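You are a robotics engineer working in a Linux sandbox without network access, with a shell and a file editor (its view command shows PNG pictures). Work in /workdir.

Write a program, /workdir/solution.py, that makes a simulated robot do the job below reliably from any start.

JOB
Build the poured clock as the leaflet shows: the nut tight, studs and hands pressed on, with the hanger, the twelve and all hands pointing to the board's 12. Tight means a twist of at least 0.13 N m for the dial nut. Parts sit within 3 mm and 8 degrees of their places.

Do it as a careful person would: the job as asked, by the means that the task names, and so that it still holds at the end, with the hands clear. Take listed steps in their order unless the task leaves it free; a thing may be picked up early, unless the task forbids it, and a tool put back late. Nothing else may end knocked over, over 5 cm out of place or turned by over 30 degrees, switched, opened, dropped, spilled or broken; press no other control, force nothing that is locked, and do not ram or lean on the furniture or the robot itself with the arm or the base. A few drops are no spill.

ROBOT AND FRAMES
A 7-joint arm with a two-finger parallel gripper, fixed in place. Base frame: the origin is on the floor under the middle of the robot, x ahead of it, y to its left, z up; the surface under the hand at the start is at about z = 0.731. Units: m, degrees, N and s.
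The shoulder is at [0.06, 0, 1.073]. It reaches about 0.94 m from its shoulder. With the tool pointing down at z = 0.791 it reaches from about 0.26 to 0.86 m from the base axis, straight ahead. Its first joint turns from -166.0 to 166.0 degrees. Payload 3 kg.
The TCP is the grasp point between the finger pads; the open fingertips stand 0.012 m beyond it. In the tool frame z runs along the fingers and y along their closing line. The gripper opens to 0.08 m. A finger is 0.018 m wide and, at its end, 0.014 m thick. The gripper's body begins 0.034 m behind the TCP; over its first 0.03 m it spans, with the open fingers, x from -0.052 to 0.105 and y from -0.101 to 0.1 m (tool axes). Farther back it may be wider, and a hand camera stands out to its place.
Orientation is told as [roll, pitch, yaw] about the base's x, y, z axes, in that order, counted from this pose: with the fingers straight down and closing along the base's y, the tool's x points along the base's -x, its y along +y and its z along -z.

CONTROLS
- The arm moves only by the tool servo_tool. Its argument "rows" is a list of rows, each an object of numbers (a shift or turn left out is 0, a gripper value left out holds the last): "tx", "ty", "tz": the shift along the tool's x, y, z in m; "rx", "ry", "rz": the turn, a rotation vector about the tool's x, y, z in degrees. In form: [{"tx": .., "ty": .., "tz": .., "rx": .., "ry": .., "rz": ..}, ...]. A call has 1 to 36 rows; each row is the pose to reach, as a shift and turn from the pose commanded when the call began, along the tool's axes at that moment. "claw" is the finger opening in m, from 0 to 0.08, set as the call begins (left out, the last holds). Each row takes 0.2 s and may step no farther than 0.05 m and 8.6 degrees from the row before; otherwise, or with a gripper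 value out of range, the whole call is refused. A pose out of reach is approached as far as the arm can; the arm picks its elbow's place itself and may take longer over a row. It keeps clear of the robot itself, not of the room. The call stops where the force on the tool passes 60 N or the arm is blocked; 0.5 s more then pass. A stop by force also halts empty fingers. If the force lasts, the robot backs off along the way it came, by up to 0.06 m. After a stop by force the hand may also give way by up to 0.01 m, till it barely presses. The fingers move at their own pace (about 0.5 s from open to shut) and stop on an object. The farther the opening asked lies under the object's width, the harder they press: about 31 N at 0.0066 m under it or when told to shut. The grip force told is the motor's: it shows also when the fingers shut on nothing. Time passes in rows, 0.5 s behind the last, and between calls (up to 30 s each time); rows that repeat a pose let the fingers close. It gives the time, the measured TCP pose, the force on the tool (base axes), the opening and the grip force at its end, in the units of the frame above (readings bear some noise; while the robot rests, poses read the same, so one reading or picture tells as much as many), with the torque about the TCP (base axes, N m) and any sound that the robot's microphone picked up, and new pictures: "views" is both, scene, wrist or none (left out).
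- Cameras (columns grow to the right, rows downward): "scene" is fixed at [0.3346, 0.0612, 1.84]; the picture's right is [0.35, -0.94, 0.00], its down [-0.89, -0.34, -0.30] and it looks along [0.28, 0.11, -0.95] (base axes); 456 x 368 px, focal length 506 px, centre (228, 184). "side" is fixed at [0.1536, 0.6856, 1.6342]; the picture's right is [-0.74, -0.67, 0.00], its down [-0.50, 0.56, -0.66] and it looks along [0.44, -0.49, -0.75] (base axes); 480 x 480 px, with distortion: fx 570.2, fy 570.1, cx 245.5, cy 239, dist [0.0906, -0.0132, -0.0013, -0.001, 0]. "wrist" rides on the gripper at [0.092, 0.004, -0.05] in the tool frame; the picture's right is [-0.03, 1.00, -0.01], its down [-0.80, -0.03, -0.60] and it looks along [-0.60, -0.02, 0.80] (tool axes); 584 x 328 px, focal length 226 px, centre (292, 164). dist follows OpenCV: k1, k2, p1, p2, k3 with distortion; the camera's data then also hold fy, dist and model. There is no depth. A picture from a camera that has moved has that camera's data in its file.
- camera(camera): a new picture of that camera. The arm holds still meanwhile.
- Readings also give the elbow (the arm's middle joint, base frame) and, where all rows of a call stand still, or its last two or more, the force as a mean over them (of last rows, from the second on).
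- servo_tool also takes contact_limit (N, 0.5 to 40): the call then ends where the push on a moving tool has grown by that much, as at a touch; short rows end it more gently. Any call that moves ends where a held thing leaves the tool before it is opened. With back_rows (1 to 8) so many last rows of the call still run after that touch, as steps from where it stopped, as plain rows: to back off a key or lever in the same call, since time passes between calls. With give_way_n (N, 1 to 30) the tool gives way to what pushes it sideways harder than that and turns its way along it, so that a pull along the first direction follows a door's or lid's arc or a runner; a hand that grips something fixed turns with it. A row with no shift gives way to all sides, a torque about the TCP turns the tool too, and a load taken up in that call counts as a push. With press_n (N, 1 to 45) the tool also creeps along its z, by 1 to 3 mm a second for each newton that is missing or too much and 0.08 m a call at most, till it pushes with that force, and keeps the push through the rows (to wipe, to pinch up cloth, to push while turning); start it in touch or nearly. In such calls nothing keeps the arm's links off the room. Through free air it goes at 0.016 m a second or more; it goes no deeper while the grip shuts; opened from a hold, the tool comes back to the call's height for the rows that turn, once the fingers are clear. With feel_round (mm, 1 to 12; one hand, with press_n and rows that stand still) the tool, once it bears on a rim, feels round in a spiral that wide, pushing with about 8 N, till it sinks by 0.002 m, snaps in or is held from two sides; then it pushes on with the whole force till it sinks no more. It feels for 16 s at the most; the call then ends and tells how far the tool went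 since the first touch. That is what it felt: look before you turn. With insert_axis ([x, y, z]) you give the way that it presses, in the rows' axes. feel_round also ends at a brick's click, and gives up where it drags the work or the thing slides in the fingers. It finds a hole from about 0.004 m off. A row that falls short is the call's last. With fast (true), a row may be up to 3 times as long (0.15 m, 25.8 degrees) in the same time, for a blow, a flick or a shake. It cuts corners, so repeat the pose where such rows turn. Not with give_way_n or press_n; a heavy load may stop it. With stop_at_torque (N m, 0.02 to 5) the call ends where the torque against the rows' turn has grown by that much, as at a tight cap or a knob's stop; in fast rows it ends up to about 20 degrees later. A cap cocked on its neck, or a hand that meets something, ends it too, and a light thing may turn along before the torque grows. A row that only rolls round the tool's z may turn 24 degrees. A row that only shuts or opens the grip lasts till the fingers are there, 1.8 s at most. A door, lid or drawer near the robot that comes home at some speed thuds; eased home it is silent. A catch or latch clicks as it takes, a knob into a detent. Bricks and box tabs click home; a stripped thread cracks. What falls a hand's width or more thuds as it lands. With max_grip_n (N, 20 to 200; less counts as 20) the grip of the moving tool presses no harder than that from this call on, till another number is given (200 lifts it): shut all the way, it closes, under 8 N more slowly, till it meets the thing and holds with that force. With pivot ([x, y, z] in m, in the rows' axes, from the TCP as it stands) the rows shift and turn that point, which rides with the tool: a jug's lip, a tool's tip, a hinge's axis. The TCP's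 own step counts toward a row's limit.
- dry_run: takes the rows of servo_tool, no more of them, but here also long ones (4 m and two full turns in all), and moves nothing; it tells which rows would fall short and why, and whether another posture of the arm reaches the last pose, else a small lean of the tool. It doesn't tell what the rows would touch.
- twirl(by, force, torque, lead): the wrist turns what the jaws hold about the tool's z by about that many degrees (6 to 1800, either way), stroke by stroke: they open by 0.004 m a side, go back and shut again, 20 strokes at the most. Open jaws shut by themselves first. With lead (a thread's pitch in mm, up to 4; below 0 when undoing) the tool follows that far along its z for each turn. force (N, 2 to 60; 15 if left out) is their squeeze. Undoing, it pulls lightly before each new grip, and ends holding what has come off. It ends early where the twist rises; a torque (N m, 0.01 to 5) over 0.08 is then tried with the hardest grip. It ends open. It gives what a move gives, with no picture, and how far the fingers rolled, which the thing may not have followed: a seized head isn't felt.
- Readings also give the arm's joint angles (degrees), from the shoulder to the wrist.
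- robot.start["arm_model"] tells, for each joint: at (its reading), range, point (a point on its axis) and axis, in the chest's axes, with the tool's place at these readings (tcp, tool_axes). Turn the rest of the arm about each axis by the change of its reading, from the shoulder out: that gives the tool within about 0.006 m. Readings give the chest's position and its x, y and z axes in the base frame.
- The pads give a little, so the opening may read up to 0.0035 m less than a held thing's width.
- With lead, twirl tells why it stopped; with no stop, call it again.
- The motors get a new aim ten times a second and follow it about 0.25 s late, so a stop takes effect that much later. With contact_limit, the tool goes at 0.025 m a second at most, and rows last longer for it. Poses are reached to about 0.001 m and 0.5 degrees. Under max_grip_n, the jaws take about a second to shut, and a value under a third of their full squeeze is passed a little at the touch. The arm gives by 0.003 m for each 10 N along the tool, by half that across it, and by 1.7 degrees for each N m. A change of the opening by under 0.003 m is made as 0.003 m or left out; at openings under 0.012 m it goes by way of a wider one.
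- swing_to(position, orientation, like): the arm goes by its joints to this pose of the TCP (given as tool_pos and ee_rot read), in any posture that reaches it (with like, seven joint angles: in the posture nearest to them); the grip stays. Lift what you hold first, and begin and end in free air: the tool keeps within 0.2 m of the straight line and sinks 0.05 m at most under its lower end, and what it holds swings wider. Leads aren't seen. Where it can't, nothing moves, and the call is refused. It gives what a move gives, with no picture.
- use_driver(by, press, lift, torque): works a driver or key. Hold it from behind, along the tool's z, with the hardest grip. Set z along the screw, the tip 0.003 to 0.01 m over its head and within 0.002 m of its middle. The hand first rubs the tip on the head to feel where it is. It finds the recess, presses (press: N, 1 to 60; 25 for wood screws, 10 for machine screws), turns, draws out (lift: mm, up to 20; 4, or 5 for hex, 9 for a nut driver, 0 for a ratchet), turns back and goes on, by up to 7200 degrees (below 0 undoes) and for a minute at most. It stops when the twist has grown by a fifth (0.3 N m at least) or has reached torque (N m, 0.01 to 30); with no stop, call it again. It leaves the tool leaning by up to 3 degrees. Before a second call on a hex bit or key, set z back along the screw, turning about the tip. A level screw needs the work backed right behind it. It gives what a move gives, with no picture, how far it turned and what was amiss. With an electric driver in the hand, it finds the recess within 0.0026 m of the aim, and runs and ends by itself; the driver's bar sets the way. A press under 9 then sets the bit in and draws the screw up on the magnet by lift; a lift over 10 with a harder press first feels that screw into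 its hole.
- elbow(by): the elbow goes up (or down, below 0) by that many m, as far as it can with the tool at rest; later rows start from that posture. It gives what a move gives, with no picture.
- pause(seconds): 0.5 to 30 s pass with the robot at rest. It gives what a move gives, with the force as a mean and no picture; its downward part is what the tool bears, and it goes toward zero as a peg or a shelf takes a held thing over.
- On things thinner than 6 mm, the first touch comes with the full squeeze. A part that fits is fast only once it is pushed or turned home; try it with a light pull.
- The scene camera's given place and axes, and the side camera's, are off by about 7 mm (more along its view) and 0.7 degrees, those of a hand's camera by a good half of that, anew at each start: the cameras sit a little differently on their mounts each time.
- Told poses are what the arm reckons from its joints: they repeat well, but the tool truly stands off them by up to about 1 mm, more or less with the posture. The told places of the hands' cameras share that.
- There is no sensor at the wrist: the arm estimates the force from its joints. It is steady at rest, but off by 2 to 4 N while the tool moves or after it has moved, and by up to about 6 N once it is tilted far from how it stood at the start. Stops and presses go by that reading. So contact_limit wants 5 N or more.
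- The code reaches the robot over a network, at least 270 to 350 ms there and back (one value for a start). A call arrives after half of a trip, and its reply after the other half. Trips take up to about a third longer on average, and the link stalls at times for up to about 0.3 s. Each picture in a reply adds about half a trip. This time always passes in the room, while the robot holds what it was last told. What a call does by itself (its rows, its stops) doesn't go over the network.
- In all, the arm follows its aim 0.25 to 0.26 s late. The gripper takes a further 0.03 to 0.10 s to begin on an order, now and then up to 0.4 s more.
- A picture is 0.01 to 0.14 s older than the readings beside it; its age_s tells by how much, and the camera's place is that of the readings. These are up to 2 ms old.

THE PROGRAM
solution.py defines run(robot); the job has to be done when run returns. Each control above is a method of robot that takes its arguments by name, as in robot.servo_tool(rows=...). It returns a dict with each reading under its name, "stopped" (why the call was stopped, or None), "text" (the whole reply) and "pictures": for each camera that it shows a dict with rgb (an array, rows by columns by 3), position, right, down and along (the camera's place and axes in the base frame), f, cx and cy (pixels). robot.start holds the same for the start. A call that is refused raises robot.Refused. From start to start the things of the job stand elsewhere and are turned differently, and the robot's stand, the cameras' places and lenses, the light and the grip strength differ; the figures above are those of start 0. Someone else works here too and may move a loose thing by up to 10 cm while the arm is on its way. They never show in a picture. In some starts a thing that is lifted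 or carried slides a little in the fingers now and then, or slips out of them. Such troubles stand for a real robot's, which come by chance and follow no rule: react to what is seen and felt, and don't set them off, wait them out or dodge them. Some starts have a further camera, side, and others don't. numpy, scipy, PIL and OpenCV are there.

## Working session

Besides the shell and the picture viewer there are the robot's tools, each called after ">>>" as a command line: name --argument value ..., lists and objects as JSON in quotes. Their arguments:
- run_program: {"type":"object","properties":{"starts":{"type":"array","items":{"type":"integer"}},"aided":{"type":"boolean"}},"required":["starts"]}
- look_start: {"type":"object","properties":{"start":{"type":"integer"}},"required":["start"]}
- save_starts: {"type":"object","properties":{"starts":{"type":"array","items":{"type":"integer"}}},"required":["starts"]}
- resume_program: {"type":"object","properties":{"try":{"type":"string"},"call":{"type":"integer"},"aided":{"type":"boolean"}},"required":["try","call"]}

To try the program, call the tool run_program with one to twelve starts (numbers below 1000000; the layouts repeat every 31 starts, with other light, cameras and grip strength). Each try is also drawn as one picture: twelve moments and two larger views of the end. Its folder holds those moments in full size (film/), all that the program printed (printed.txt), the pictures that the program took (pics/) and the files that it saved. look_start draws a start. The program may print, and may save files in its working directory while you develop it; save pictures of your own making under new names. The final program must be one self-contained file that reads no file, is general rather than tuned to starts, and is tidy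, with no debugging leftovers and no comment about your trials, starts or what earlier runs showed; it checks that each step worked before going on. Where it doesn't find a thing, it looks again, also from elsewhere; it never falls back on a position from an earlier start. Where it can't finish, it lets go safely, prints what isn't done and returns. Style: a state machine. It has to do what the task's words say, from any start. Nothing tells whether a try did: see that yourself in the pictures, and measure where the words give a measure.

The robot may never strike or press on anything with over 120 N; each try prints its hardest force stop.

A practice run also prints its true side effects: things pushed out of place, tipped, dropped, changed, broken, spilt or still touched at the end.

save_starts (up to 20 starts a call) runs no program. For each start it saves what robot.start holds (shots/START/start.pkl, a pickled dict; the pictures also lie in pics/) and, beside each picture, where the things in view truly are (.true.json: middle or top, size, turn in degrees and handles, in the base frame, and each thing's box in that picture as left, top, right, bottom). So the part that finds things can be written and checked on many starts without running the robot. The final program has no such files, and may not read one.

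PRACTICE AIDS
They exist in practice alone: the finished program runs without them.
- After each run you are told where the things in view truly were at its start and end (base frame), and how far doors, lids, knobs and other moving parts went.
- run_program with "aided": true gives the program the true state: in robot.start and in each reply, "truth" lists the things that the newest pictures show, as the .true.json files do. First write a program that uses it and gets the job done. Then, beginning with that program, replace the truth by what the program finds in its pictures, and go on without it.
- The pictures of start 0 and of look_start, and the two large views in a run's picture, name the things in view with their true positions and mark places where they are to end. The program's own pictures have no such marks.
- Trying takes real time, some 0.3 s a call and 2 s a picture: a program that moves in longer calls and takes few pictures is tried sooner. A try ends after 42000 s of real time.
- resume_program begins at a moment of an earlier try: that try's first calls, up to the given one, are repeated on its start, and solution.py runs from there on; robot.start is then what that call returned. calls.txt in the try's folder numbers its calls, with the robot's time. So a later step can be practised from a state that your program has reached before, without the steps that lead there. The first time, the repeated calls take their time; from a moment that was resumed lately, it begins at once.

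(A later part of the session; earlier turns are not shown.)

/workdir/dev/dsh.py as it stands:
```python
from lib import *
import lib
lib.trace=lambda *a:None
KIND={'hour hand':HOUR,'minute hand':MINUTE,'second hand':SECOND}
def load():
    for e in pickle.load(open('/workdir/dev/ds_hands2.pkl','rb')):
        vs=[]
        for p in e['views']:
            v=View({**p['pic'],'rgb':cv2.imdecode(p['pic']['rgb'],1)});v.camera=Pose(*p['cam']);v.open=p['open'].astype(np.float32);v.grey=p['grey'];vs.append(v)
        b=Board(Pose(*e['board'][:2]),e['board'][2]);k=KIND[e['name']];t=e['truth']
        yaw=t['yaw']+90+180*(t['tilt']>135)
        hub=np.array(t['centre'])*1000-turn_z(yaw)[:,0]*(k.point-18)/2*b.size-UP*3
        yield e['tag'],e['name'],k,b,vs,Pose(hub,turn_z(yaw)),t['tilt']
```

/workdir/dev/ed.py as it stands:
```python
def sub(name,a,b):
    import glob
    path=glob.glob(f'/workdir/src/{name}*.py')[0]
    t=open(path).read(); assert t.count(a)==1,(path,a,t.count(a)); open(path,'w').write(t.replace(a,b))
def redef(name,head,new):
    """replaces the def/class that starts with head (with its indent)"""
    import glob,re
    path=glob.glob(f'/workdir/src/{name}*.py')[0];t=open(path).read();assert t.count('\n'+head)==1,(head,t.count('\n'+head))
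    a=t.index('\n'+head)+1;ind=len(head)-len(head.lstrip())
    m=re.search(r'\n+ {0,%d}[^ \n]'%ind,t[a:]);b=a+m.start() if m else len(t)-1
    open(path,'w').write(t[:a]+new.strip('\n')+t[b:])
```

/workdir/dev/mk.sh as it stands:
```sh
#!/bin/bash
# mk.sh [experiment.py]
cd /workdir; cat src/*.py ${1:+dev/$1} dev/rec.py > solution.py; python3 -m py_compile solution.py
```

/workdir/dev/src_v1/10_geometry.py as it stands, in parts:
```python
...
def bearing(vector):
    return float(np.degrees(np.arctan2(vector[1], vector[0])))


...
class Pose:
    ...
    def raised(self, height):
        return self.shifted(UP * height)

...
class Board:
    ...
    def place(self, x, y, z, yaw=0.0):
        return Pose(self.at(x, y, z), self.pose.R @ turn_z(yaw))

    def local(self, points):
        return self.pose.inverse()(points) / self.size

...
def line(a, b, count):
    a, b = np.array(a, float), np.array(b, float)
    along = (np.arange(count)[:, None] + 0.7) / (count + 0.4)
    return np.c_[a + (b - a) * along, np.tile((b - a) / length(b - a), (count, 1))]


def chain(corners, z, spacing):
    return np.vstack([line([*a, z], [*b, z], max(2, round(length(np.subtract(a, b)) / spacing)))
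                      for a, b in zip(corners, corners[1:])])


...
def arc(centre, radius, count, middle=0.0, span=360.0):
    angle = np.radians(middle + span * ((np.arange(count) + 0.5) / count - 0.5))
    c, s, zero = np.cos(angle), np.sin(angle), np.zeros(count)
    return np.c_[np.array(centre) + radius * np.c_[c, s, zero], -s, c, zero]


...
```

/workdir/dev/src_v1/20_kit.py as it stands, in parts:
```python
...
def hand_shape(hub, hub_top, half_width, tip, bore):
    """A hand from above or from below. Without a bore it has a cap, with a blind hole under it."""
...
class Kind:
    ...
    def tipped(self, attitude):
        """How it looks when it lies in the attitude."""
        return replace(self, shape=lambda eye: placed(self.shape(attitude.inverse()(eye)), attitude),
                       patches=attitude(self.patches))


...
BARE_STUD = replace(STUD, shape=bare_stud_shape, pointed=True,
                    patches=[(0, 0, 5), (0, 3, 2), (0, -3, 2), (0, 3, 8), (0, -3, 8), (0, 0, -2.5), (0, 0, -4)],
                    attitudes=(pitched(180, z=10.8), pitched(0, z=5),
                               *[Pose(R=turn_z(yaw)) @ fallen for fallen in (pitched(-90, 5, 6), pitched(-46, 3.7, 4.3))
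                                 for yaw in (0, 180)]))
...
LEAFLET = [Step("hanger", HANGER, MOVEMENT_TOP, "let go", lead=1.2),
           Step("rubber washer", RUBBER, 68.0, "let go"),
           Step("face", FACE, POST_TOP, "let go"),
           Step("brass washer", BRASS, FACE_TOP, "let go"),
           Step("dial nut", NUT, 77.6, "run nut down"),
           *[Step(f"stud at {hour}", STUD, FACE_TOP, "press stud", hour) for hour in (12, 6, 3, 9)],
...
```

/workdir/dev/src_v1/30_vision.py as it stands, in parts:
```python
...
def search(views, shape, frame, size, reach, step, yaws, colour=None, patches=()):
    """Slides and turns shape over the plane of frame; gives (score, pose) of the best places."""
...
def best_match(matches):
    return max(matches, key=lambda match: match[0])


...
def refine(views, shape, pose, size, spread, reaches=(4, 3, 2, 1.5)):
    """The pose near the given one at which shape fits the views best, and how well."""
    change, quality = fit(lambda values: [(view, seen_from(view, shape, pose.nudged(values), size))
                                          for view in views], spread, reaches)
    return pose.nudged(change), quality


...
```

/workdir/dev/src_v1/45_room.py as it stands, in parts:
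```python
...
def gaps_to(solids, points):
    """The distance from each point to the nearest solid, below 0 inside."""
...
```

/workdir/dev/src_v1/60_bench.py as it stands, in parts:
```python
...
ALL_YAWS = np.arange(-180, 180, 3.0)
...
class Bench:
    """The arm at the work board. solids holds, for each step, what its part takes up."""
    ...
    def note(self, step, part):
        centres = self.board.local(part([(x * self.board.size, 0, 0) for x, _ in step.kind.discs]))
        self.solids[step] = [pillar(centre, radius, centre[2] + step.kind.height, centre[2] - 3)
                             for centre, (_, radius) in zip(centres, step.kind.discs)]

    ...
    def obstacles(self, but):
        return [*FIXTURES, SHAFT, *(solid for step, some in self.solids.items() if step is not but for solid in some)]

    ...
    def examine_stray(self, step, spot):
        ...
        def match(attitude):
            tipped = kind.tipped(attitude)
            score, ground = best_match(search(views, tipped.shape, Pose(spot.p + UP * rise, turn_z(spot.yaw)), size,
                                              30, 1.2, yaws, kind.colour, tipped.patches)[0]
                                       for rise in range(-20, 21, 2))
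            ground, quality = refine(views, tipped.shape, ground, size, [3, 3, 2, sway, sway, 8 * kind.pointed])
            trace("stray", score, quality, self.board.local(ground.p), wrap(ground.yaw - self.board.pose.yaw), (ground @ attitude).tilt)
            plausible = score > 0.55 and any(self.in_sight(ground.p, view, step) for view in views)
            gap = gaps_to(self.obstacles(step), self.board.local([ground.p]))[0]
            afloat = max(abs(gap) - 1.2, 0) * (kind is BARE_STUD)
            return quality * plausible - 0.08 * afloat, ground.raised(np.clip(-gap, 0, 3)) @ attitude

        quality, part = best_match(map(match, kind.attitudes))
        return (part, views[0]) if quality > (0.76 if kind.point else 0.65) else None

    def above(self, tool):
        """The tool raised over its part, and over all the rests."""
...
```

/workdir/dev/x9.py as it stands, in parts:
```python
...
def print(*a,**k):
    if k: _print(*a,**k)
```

View /tmp/m.png

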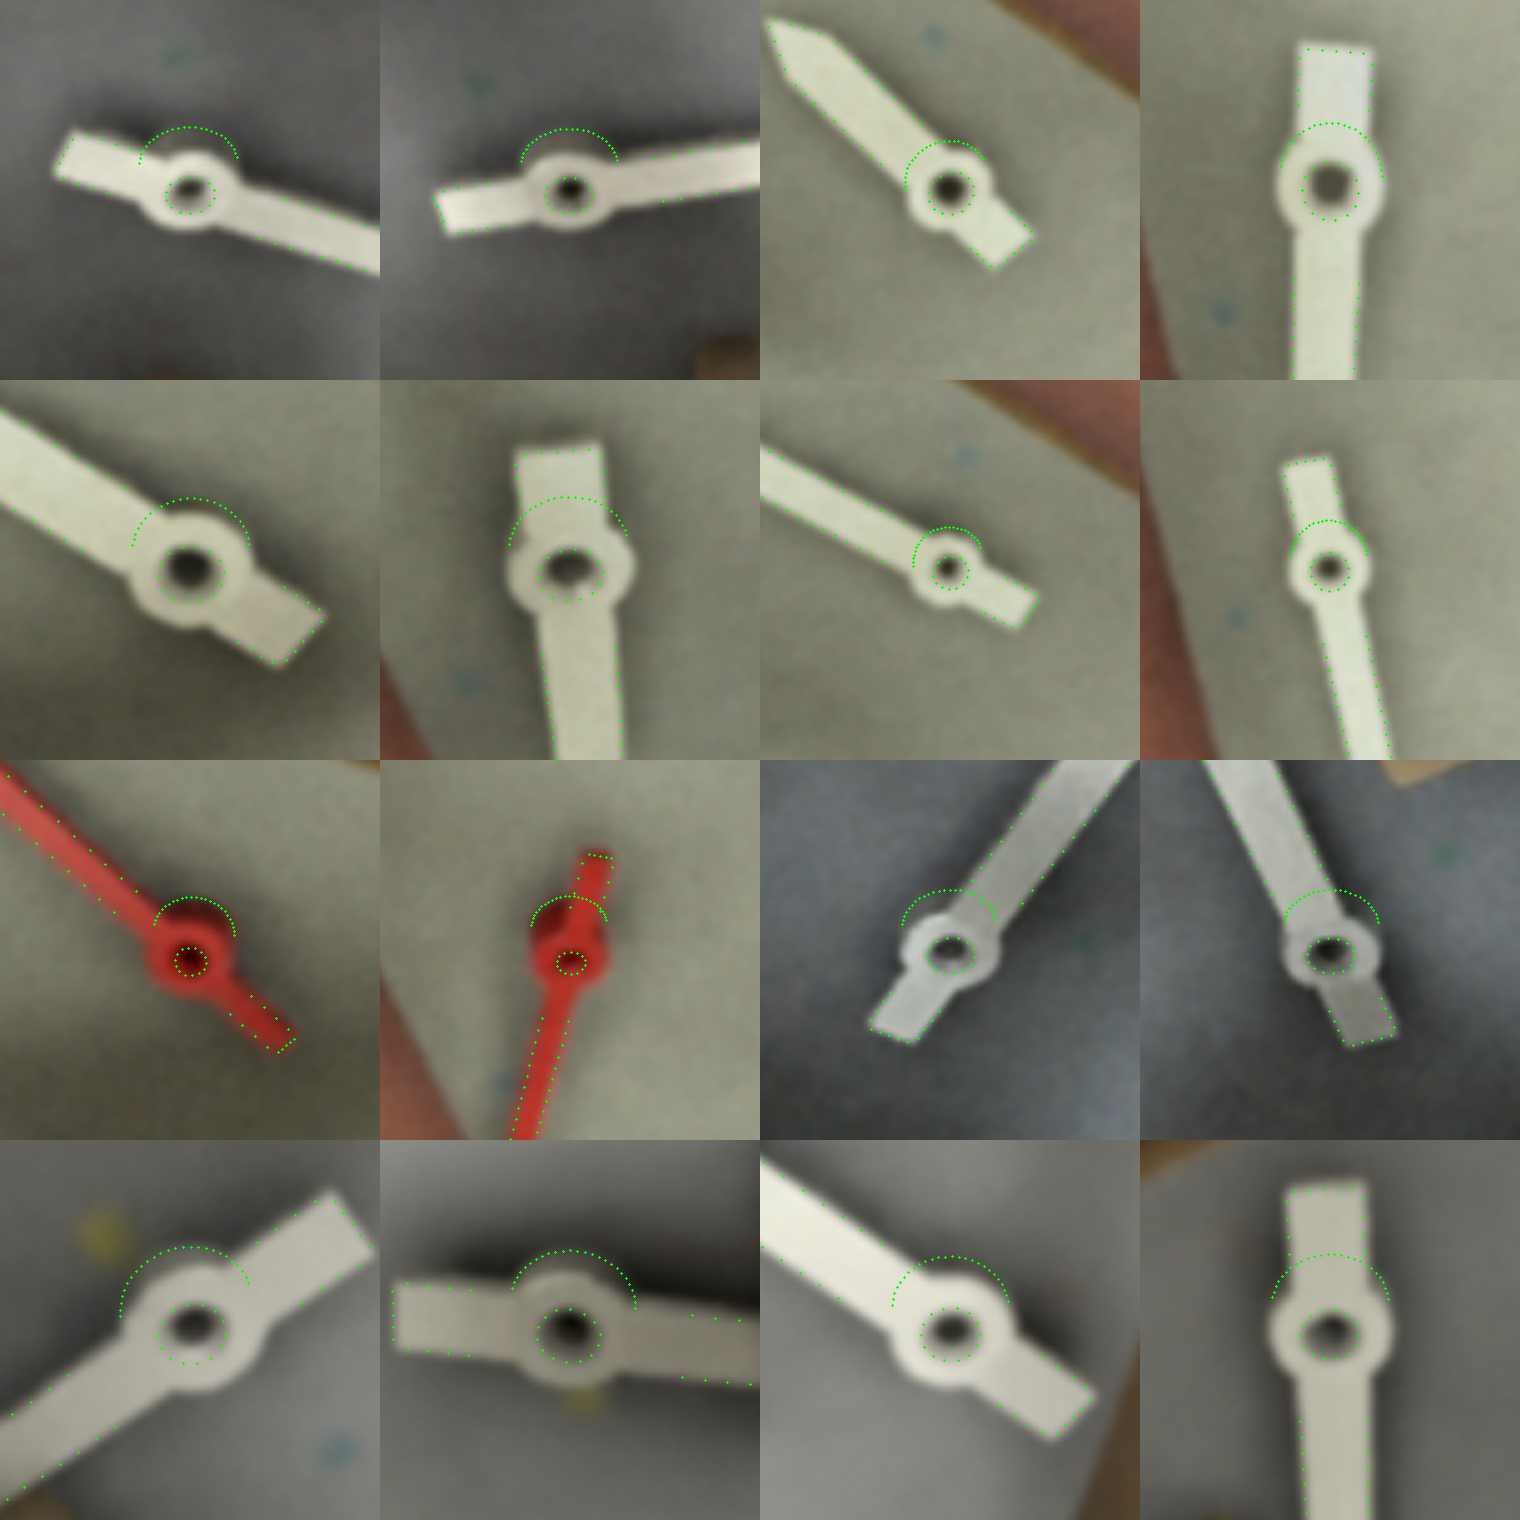

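```bash
cd /workdir/dev; cat > /tmp/e.py <<'EOF'
from ed import *
redef('20','def hand_shape(','''def hand_shape(hub, hub_top, half_width, tip, bore):
    """A hand from above or from below, where its blade is flush with the hub.
    Without a bore it has a cap, with a blind hole under it."""
    def shape(eye):
        above = eye[2] > 0
        blade = 2.7 if above else 0.4
        tail = blade * np.clip(0.5 + (eye[0] + 18) / 20, 0, 1)
        if above:
            edges = [arc([0, 0, hub_top], hub, 26, bearing(eye) + 180, 220), arc([0, 0, hub_top], bore or np.nan, 14)]
        else:
            edges = [*(arc([0, 0, 0], hub, 13, side, 90) for side in (90, -90)), arc([0, 0, 0], bore or 2, 14)]
        edges += [chain([(hub + 4, half_width), (tip - 10, half_width), (tip, 0),
                         (tip - 10, -half_width), (hub + 4, -half_width)], blade, 2.5),
                  line([-18, half_width, tail], [-18, -half_width, tail], 5),
                  *(line([-hub - 2, y, blade], [-18, y, blade], 4) for y in (half_width, -half_width))]
        return np.vstack(edges)
    return shape
''')
EOF
PYTHONPATH=. python3 /tmp/e.py; diff src_v1/20_kit.py ../src/20_kit.py | head -50
cat > t40.py <<'EOF'
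from dsh import *
part=int(sys.argv[1]);res={}
for n,(tag,name,kind,b,views,spot,tilt) in enumerate(load()):
    if n%2!=part: continue
    r=[];edge=45<tilt<135
    if edge:
        tp=kind.tipped(kind.attitudes[0]);spot=search(views,tp.shape,spot,b.size,70,1.5,ALL_YAWS,kind.colour,tp.patches)[0][1]
    for att in kind.attitudes:
        tp=kind.tipped(att)
        sc,g=best_match(search(views,tp.shape,spot.raised(rise),b.size,10,1.2,np.r_[-6:7:3],kind.colour,tp.patches)[0] for rise in range(-12,13,2))
        g2,q=refine(views,tp.shape,g,b.size,[3,3,2,4,4,8]);r.append((sc,q,(g.p,g.R),(g2.p,g2.R)))
    res[tag]=r
    u,k,e=[max(x,key=lambda x:x[1]) for x in (r[:5],r[5:8],r[8:])]
    qs=[u[1],k[1],e[1]];t=qs.pop(2 if edge else int(tilt>135))
    print(tag,name[:4],tilt,'up %.2f z%.1f | back %.2f z%.1f | edge %.2f | margin %.2f'%(u[1],b.local(u[3][0])[2],k[1],b.local(k[3][0])[2],e[1],t-max(qs)),flush=True)
pickle.dump(res,open(f'/tmp/t40_{part}.pkl','wb'))
EOF
export OMP_NUM_THREADS=1; (time python3 t40.py 0 > /tmp/a0) & python3 t40.py 1 > /tmp/a1; wait; sort /tmp/a0 /tmp/a1
```

```text
75c75,76
<     """A hand from above or from below. Without a bore it has a cap, with a blind hole under it."""
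---
>     """A hand from above or from below, where its blade is flush with the hub.
>     Without a bore it has a cap, with a blind hole under it."""
80,86c81,88
<         edges = [arc([0, 0, hub_top], hub, 26, bearing(eye) + 180 * above, 220 if above else 170),
<                  chain([(hub + 4, half_width), (tip - 10, half_width), (tip, 0),
<                         (tip - 10, -half_width), (hub + 4, -half_width)], blade, 2.5),
<                  line([-18, half_width, tail], [-18, -half_width, tail], 5)]
<         edges += [line([-hub - 2, y, blade], [-18, y, blade], 4) for y in (half_width, -half_width)]
<         if bore or not above:
<             edges.append(arc([0, 0, hub_top * above], bore or 2, 14))
---
>         if above:
>             edges = [arc([0, 0, hub_top], hub, 26, bearing(eye) + 180, 220), arc([0, 0, hub_top], bore or np.nan, 14)]
>         else:
>             edges = [*(arc([0, 0, 0], hub, 13, side, 90) for side in (90, -90)), arc([0, 0, 0], bore or 2, 14)]
>         edges += [chain([(hub + 4, half_width), (tip - 10, half_width), (tip, 0),
>                          (tip - 10, -half_width), (hub + 4, -half_width)], blade, 2.5),
>                   line([-18, half_width, tail], [-18, -half_width, tail], 5),
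>                   *(line([-hub - 2, y, blade], [-18, y, blade], 4) for y in (half_width, -half_width))]
039_start25 543 minu 0 up 0.81 z14.7 | back 0.67 z13.0 | edge 0.67 | margin 0.14
039_start25 604 seco 0 up 0.97 z0.2 | back 0.79 z-5.1 | edge 0.64 | margin 0.19
039_start27 453 hour 0 up 0.83 z0.6 | back 0.61 z-0.3 | edge 0.49 | margin 0.22
039_start27 471 hour 0 up 0.81 z0.7 | back 0.67 z0.3 | edge 0.48 | margin 0.14
039_start30 504 minu 177 up 0.69 z1.6 | back 0.94 z0.5 | edge 0.75 | margin 0.19
039_start30 510 minu 177 up 0.69 z3.6 | back 0.96 z0.3 | edge 0.79 | margin 0.17
039_start30 517 minu 177 up 0.73 z4.0 | back 0.95 z0.4 | edge 0.65 | margin 0.22
039_start30 528 minu 177 up 0.70 z4.1 | back 0.97 z0.5 | edge 0.56 | margin 0.28
039_start30 539 minu 177 up 0.70 z4.0 | back 0.97 z0.5 | edge 0.66 | margin 0.27
039_start30 550 minu 177 up 0.70 z4.0 | back 0.93 z0.7 | edge 0.62 | margin 0.23
039_start30 561 minu 177 up 0.68 z3.5 | back 0.92 z0.4 | edge 0.57 | margin 0.24
047_start31 589 seco 175 up 0.60 z0.6 | back 0.93 z1.0 | edge 0.63 | margin 0.30
047_start31 593 seco 175 up 0.54 z-1.0 | back 0.93 z1.2 | edge 0.51 | margin 0.39
047_start31 597 seco 175 up 0.73 z0.8 | back 0.98 z1.6 | edge 0.39 | margin 0.25
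047_start31 601 seco 175 up 0.61 z0.9 | back 0.92 z0.7 | edge 0.53 | margin 0.31
047_start31 606 seco 175 up 0.78 z1.2 | back 0.94 z1.3 | edge 0.67 | margin 0.16
047_start31 611 seco 175 up 0.63 z0.5 | back 0.74 z0.8 | edge 0.50 | margin 0.11
047_start31 615 seco 175 up 0.65 z-1.2 | back 0.92 z0.8 | edge 0.76 | margin 0.16
047_start31 636 seco 175 up 0.67 z1.1 | back 0.87 z0.8 | edge 0.61 | margin 0.21
047_start31 709 seco 90 up 0.48 z69.2 | back 0.44 z71.7 | edge 0.70 | margin 0.21
047_start31 715 seco 90 up 0.54 z78.8 | back 0.53 z76.2 | edge 0.80 | margin 0.25
047_start31 721 seco 90 up 0.63 z81.0 | back 0.58 z75.6 | edge 0.55 | margin -0.07
048_start36 381 hour 175 up 0.74 z3.4 | back 0.87 z0.8 | edge 0.47 | margin 0.13
048_start36 388 hour 175 up 0.73 z1.3 | back 0.88 z1.0 | edge 0.35 | margin 0.15
048_start36 404 hour 0 up 0.81 z0.4 | back 0.78 z-2.5 | edge 0.45 | margin 0.03
048_start36 411 hour 0 up 0.86 z0.4 | back 0.70 z0.1 | edge 0.49 | margin 0.16
048_start36 464 minu 177 up 0.84 z3.0 | back 0.91 z0.6 | edge 0.61 | margin 0.07
048_start36 471 minu 177 up 0.69 z2.5 | back 0.90 z0.3 | edge 0.57 | margin 0.21
048_start36 487 minu 0 up 0.87 z-0.3 | back 0.84 z-3.0 | edge 0.67 | margin 0.03
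048_start36 494 minu 0 up 0.91 z0.2 | back 0.80 z-2.2 | edge 0.61 | margin 0.12
048_start36 545 seco 90 up 0.79 z4.1 | back 0.73 z-0.8 | edge 0.95 | margin 0.16
048_start36 552 seco 90 up 0.61 z3.9 | back 0.65 z-2.5 | edge 0.91 | margin 0.26
048_start36 558 seco 90 up 0.63 z-3.6 | back 0.55 z-4.1 | edge 0.95 | margin 0.31
048_start36 776 seco 174 up 0.62 z0.8 | back 0.94 z0.5 | edge 0.52 | margin 0.32
048_start36 792 seco 0 up 0.98 z-0.1 | back 0.88 z-4.5 | edge 0.79 | margin 0.11
048_start36 799 seco 0 up 0.95 z-0.2 | back 0.79 z-5.4 | edge 0.60 | margin 0.15
049_start36 569 seco 0 up 0.99 z-0.4 | back 0.79 z-5.4 | edge 0.64 | margin 0.20
049_start36 576 seco 0 up 0.92 z0.2 | back 0.77 z-5.1 | edge 0.60 | margin 0.16
050_start52 426 hour 0 up 0.90 z0.2 | back 0.69 z0.0 | edge 0.52 | margin 0.22
050_start52 437 hour 0 up 0.95 z-0.0 | back 0.75 z-0.1 | edge 0.43 | margin 0.20
050_start52 445 hour 0 up 0.91 z0.5 | back 0.72 z0.2 | edge 0.47 | margin 0.20
050_start52 465 hour 0 up 0.94 z0.3 | back 0.67 z-0.1 | edge 0.43 | margin 0.27
054_start52 426 hour 0 up 0.91 z0.2 | back 0.67 z0.3 | edge 0.44 | margin 0.25
054_start52 437 hour 0 up 0.90 z0.2 | back 0.65 z-1.0 | edge 0.52 | margin 0.24
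055_start69 482 hour 0 up 0.91 z-0.4 | back 0.67 z-0.6 | edge 0.52 | margin 0.24
055_start69 490 hour 0 up 0.91 z0.3 | back 0.76 z0.3 | edge 0.45 | margin 0.15
055_start69 549 minu 6 up 0.82 z95.0 | back 0.59 z94.5 | edge 0.57 | margin 0.23
055_start69 554 minu 6 up 0.98 z95.3 | back 0.59 z97.4 | edge 0.56 | margin 0.39
055_start69 559 minu 6 up 0.89 z95.0 | back 0.62 z93.0 | edge 0.69 | margin 0.20
055_start69 846 seco 0 up 0.99 z0.1 | back 0.84 z-5.7 | edge 0.69 | margin 0.16
055_start69 863 seco 0 up 0.90 z-0.0 | back 0.67 z-5.8 | edge 0.65 | margin 0.23
055_start70 700 hour 0 up 0.97 z0.4 | back 0.78 z0.1 | edge 0.46 | margin 0.19
055_start70 790 minu 0 up 0.95 z76.8 | back 0.80 z76.5 | edge 0.60 | margin 0.15
055_start70 842 seco 14 up 0.98 z5.0 | back 0.52 z4.5 | edge 0.54 | margin 0.45
055_start70 850 seco 14 up 0.97 z5.0 | back 0.75 z2.0 | edge 0.66 | margin 0.23
055_start71 458 hour 0 up 0.96 z0.1 | back 0.76 z0.2 | edge 0.48 | margin 0.20
055_start71 466 hour 0 up 0.87 z0.4 | back 0.69 z-2.8 | edge 0.49 | margin 0.18
055_start71 478 hour 0 up 0.90 z0.5 | back 0.72 z-0.0 | edge 0.45 | margin 0.18
055_start71 539 minu 0 up 0.93 z-0.0 | back 0.84 z0.3 | edge 0.58 | margin 0.08
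055_start71 556 minu 0 up 0.95 z0.5 | back 0.68 z-2.7 | edge 0.51 | margin 0.27
055_start71 618 seco 0 up 0.99 z0.5 | back 0.79 z-3.7 | edge 0.61 | margin 0.20
055_start73 506 hour 0 up 0.96 z14.2 | back 0.84 z14.4 | edge 0.48 | margin 0.12
055_start73 575 minu 177 up 0.82 z1.9 | back 0.99 z1.5 | edge 0.66 | margin 0.17
055_start73 590 minu 168 up 0.80 z2.2 | back 0.97 z2.0 | edge 0.66 | margin 0.17
055_start73 620 minu 0 up 0.97 z-0.1 | back 0.90 z-3.3 | edge 0.66 | margin 0.08
055_start73 626 minu 0 up 0.97 z0.2 | back 0.79 z0.2 | edge 0.63 | margin 0.18
055_start73 646 minu 0 up 0.69 z-2.0 | back 0.63 z-2.5 | edge 0.58 | margin 0.06
055_start73 703 seco 0 up 0.82 z13.4 | back 0.79 z7.4 | edge 0.70 | margin 0.03
055_start74 412 hour 0 up 0.98 z0.1 | back 0.80 z-0.1 | edge 0.51 | margin 0.19
055_start74 470 minu 0 up 0.94 z14.3 | back 0.83 z14.3 | edge 0.48 | margin 0.11
067_start76 411 hour 0 up 0.90 z0.6 | back 0.72 z-1.4 | edge 0.33 | margin 0.18
074_start107 555 minu 177 up 0.58 z0.5 | back 0.86 z0.1 | edge 0.58 | margin 0.28
074_start107 563 minu 177 up 0.60 z1.6 | back 0.73 z0.3 | edge 0.42 | margin 0.13
074_start107 570 minu 177 up 0.55 z1.4 | back 0.78 z0.1 | edge 0.43 | margin 0.23
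074_start107 577 minu 177 up 0.56 z1.0 | back 0.83 z0.4 | edge 0.54 | margin 0.26
074_start107 586 minu 177 up 0.65 z3.0 | back 0.85 z0.4 | edge 0.57 | margin 0.20
074_start107 594 minu 177 up 0.56 z2.0 | back 0.80 z0.4 | edge 0.46 | margin 0.23
074_start107 614 minu 177 up 0.78 z2.5 | back 0.92 z0.6 | edge 0.49 | margin 0.15
real	7m0.070s
user	6m55.914s
sys	0m1.081s
```

```bash
cd /workdir/dev; cat > /tmp/e.py <<'EOF'
from ed import *
sub('60','''            afloat = max(abs(gap) - 1.2, 0) * (kind is BARE_STUD)
            return quality * plausible - 0.08 * afloat, ground.raised(np.clip(-gap, 0, 3)) @ attitude

        quality, part = best_match(map(match, kind.attitudes))
''','''            afloat = max(abs(gap) - 1.2, 0)
            quality = quality * plausible - 0.08 * afloat * (kind is BARE_STUD)
            rank = quality - 0.07 * min(afloat, 1) * bool(kind.point)
            return rank, quality, ground.raised(np.clip(-gap, 0, 3)) @ attitude

        _, quality, part = best_match(map(match, kind.attitudes))
''')
EOF
PYTHONPATH=. python3 /tmp/e.py; cat ../src/45_room.py; cat > t42.py <<'EOF'
from dsh import *
res={**pickle.load(open('/tmp/t40_0.pkl','rb')),**pickle.load(open('/tmp/t40_1.pkl','rb'))};M=[]
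for tag,name,kind,b,views,spot,tilt in load():
    be=Bench(None,b)
    for s in LEAFLET[:5]: be.note(s,b.place(0,0,s.seat_z))
    st=[s for s in LEAFLET if s.kind is kind][0]
    for s in LEAFLET[5:]: be.solids.pop(s)
    r=[q-0.07*min(max(abs(gaps_to(be.obstacles(st),b.local([g2[0]]))[0])-1.2,0),1) for sc,q,g,g2 in res[tag]]
    qs=[max(r[:5]),max(r[5:8]),max(r[8:])];t=qs.pop(2 if 45<tilt<135 else int(tilt>135));M.append((round(t-max(qs),2),tag,tilt))
print(*sorted(M)[:12],sep='\n')
EOF
python3 t42.py; cat sm.sh
```

```text
# ---------------------------------------------------------------- room for the hand

def block(x0, x1, y0, y1, top):
    """An upright solid: middle, half sides, rounding, top and bottom, in the board's frame."""
    return (x0 + x1) / 2, (y0 + y1) / 2, (x1 - x0) / 2, (y1 - y0) / 2, 0, top, -np.inf


def pillar(centre, radius, top, bottom=-np.inf):
    return centre[0], centre[1], 0, 0, radius, top, bottom


FIXTURES = [block(-900, 900, -1200, 1200, TABLE_Z), block(-190, 150, -430, 430, 0),
            block(-35, 35, -35, 35, 59), block(-28, 28, -28, 28, MOVEMENT_TOP),
            *[pillar(post, 6, POST_TOP) for post in POSTS], pillar(STAND, STAND_RADIUS, STAND_TOP),
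            block(-146, -124, -340, -160, 12), block(60, 98, 153, 167, HANGER.rest_z),
            *[pillar(kind.rests[0], 6.5, kind.rest_z) for kind in (RUBBER, BRASS, NUT)],
            *[block(x + side - 4, x + side + 4, y - 13, y + 13, 14) for x, y in HAND_RESTS for side in (-22, 22)]]
SHAFT = pillar((0, 0), 4, SHAFT_TIP)
LEAFLET_FOOT, LEAFLET_SLOPE, LEAFLET_HALF_WIDTH = 160.0, 60.0, 225.0


def gaps_to(solids, points):
    """The distance from each point to the nearest solid, below 0 inside."""
    solids = np.array(solids, float)
    out = np.abs(points[:, None, :2] - solids[:, :2]) - solids[:, 2:4]
    side = np.linalg.norm(np.maximum(out, 0), axis=2) + np.minimum(out.max(2), 0) - solids[:, 4]
    above = np.maximum(points[:, 2:] - solids[:, 5], solids[:, 6] - points[:, 2:])
    return (np.hypot(np.maximum(side, 0), np.maximum(above, 0)) + np.minimum(np.maximum(side, above), 0)).min(1)


def gaps_to_leaflet(points):
    slope = np.radians(LEAFLET_SLOPE)
    ahead = (LEAFLET_FOOT - points[:, 0]) * np.sin(slope) + (points[:, 2] - TABLE_Z) * np.cos(slope)
    return np.maximum(ahead, np.abs(points[:, 1]) - LEAFLET_HALF_WIDTH)


def box_points(xs, ys, zs, spacing):
    grid = np.stack(np.meshgrid(*[np.linspace(low, high, int(abs(high - low) / spacing) + 2)
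                                  for low, high in (xs, ys, zs)]), -1).reshape(-1, 3)
    return grid[np.isin(grid[:, 0], xs) | np.isin(grid[:, 1], ys) | np.isin(grid[:, 2], zs)]


HAND_BODY = np.vstack([box_points((-32, 32), (-102, 102), (-100, -34), 14),
                       box_points((44, 105), (-22, 22), (-80, -34), 15),
                       box_points((-52, -42), (-22, 22), (-80, -42), 15),
                       box_points((-45, 45), (-45, 45), (-260, -100), 30)])


def finger_points(opening):
    finger = box_points((-9, 9), (0, 14), (-34, FINGERTIP), 6)
    finger[:, 1] = opening / 2 + finger[:, 1] * np.interp(finger[:, 2], (-34, -5), (2.2, 1))
    return np.vstack([finger, finger * [1, -1, 1]])
(np.float64(-0.03), '047_start31 721', 90)
(np.float64(0.03), '055_start73 703', 0)
(np.float64(0.04), '048_start36 487', 0)
(np.float64(0.08), '048_start36 404', 0)
(np.float64(0.08), '055_start71 539', 0)
(np.float64(0.08), '055_start73 646', 0)
(np.float64(0.11), '047_start31 611', 175)
(np.float64(0.11), '055_start74 470', 0)
(np.float64(0.12), '048_start36 464', 177)
(np.float64(0.12), '055_start73 506', 0)
(np.float64(0.13), '048_start36 381', 175)
(np.float64(0.14), '039_start25 543', 0)
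#!/bin/bash
# sm.sh NNN: one line of states for each try of a run, with troubles and what was repeated
for d in /workdir/runs/$1_start*; do echo "--- $(basename $d)"; python3 - $d <<'P'
import sys,re,collections
t=open(sys.argv[1]+'/log.txt').read()
seen=collections.Counter();out=[]
for blk in t.split('\n== ')[1:]:
    head=blk.split('\n')[0];n,rest=head.split(' ',1);seen[rest]+=1
    odd=seen[rest]>1 and not re.search('face : (find|turn)',rest) or re.search('recover|press down|straighten|slacken',rest)
    if odd: out.append(head.replace(' : ',':'))
    for l in blk.split('\n'):
        if 'TROUBLE' in l: out.append(n+' '+rest.split(' :')[0]+l[9:90])
        if l.startswith('  felt'): out.append(n+' '+rest.split(' :')[0]+' felt')
        m=re.match(r'  in hand ([\d.]+) (\S+) (\S+)',l)
        if m and (float(m[1])<.5 or abs(float(m[2]))>1.8 or abs(float(m[3]))>1): out.append(n+' '+rest.split(' :')[0]+l[1:])
        if l.startswith('  face in hand'): out.append(re.sub(' +',' ',l[2:]))
out.append('strokes '+' '.join(a+':'+b for a,b in re.findall(r'stroke (\d) (-?\d+)',t)))
out.append('press '+' '.join(re.findall(r'  p .*?([\d.]+) *\]\n',b)[-1].split('.')[0] for b in t.split('\n== ') if '\n  p ' in b))
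print('; '.join(out))
P
done
```

```bash
cd /workdir; bash dev/mk.sh
```

```text
(no output)
```

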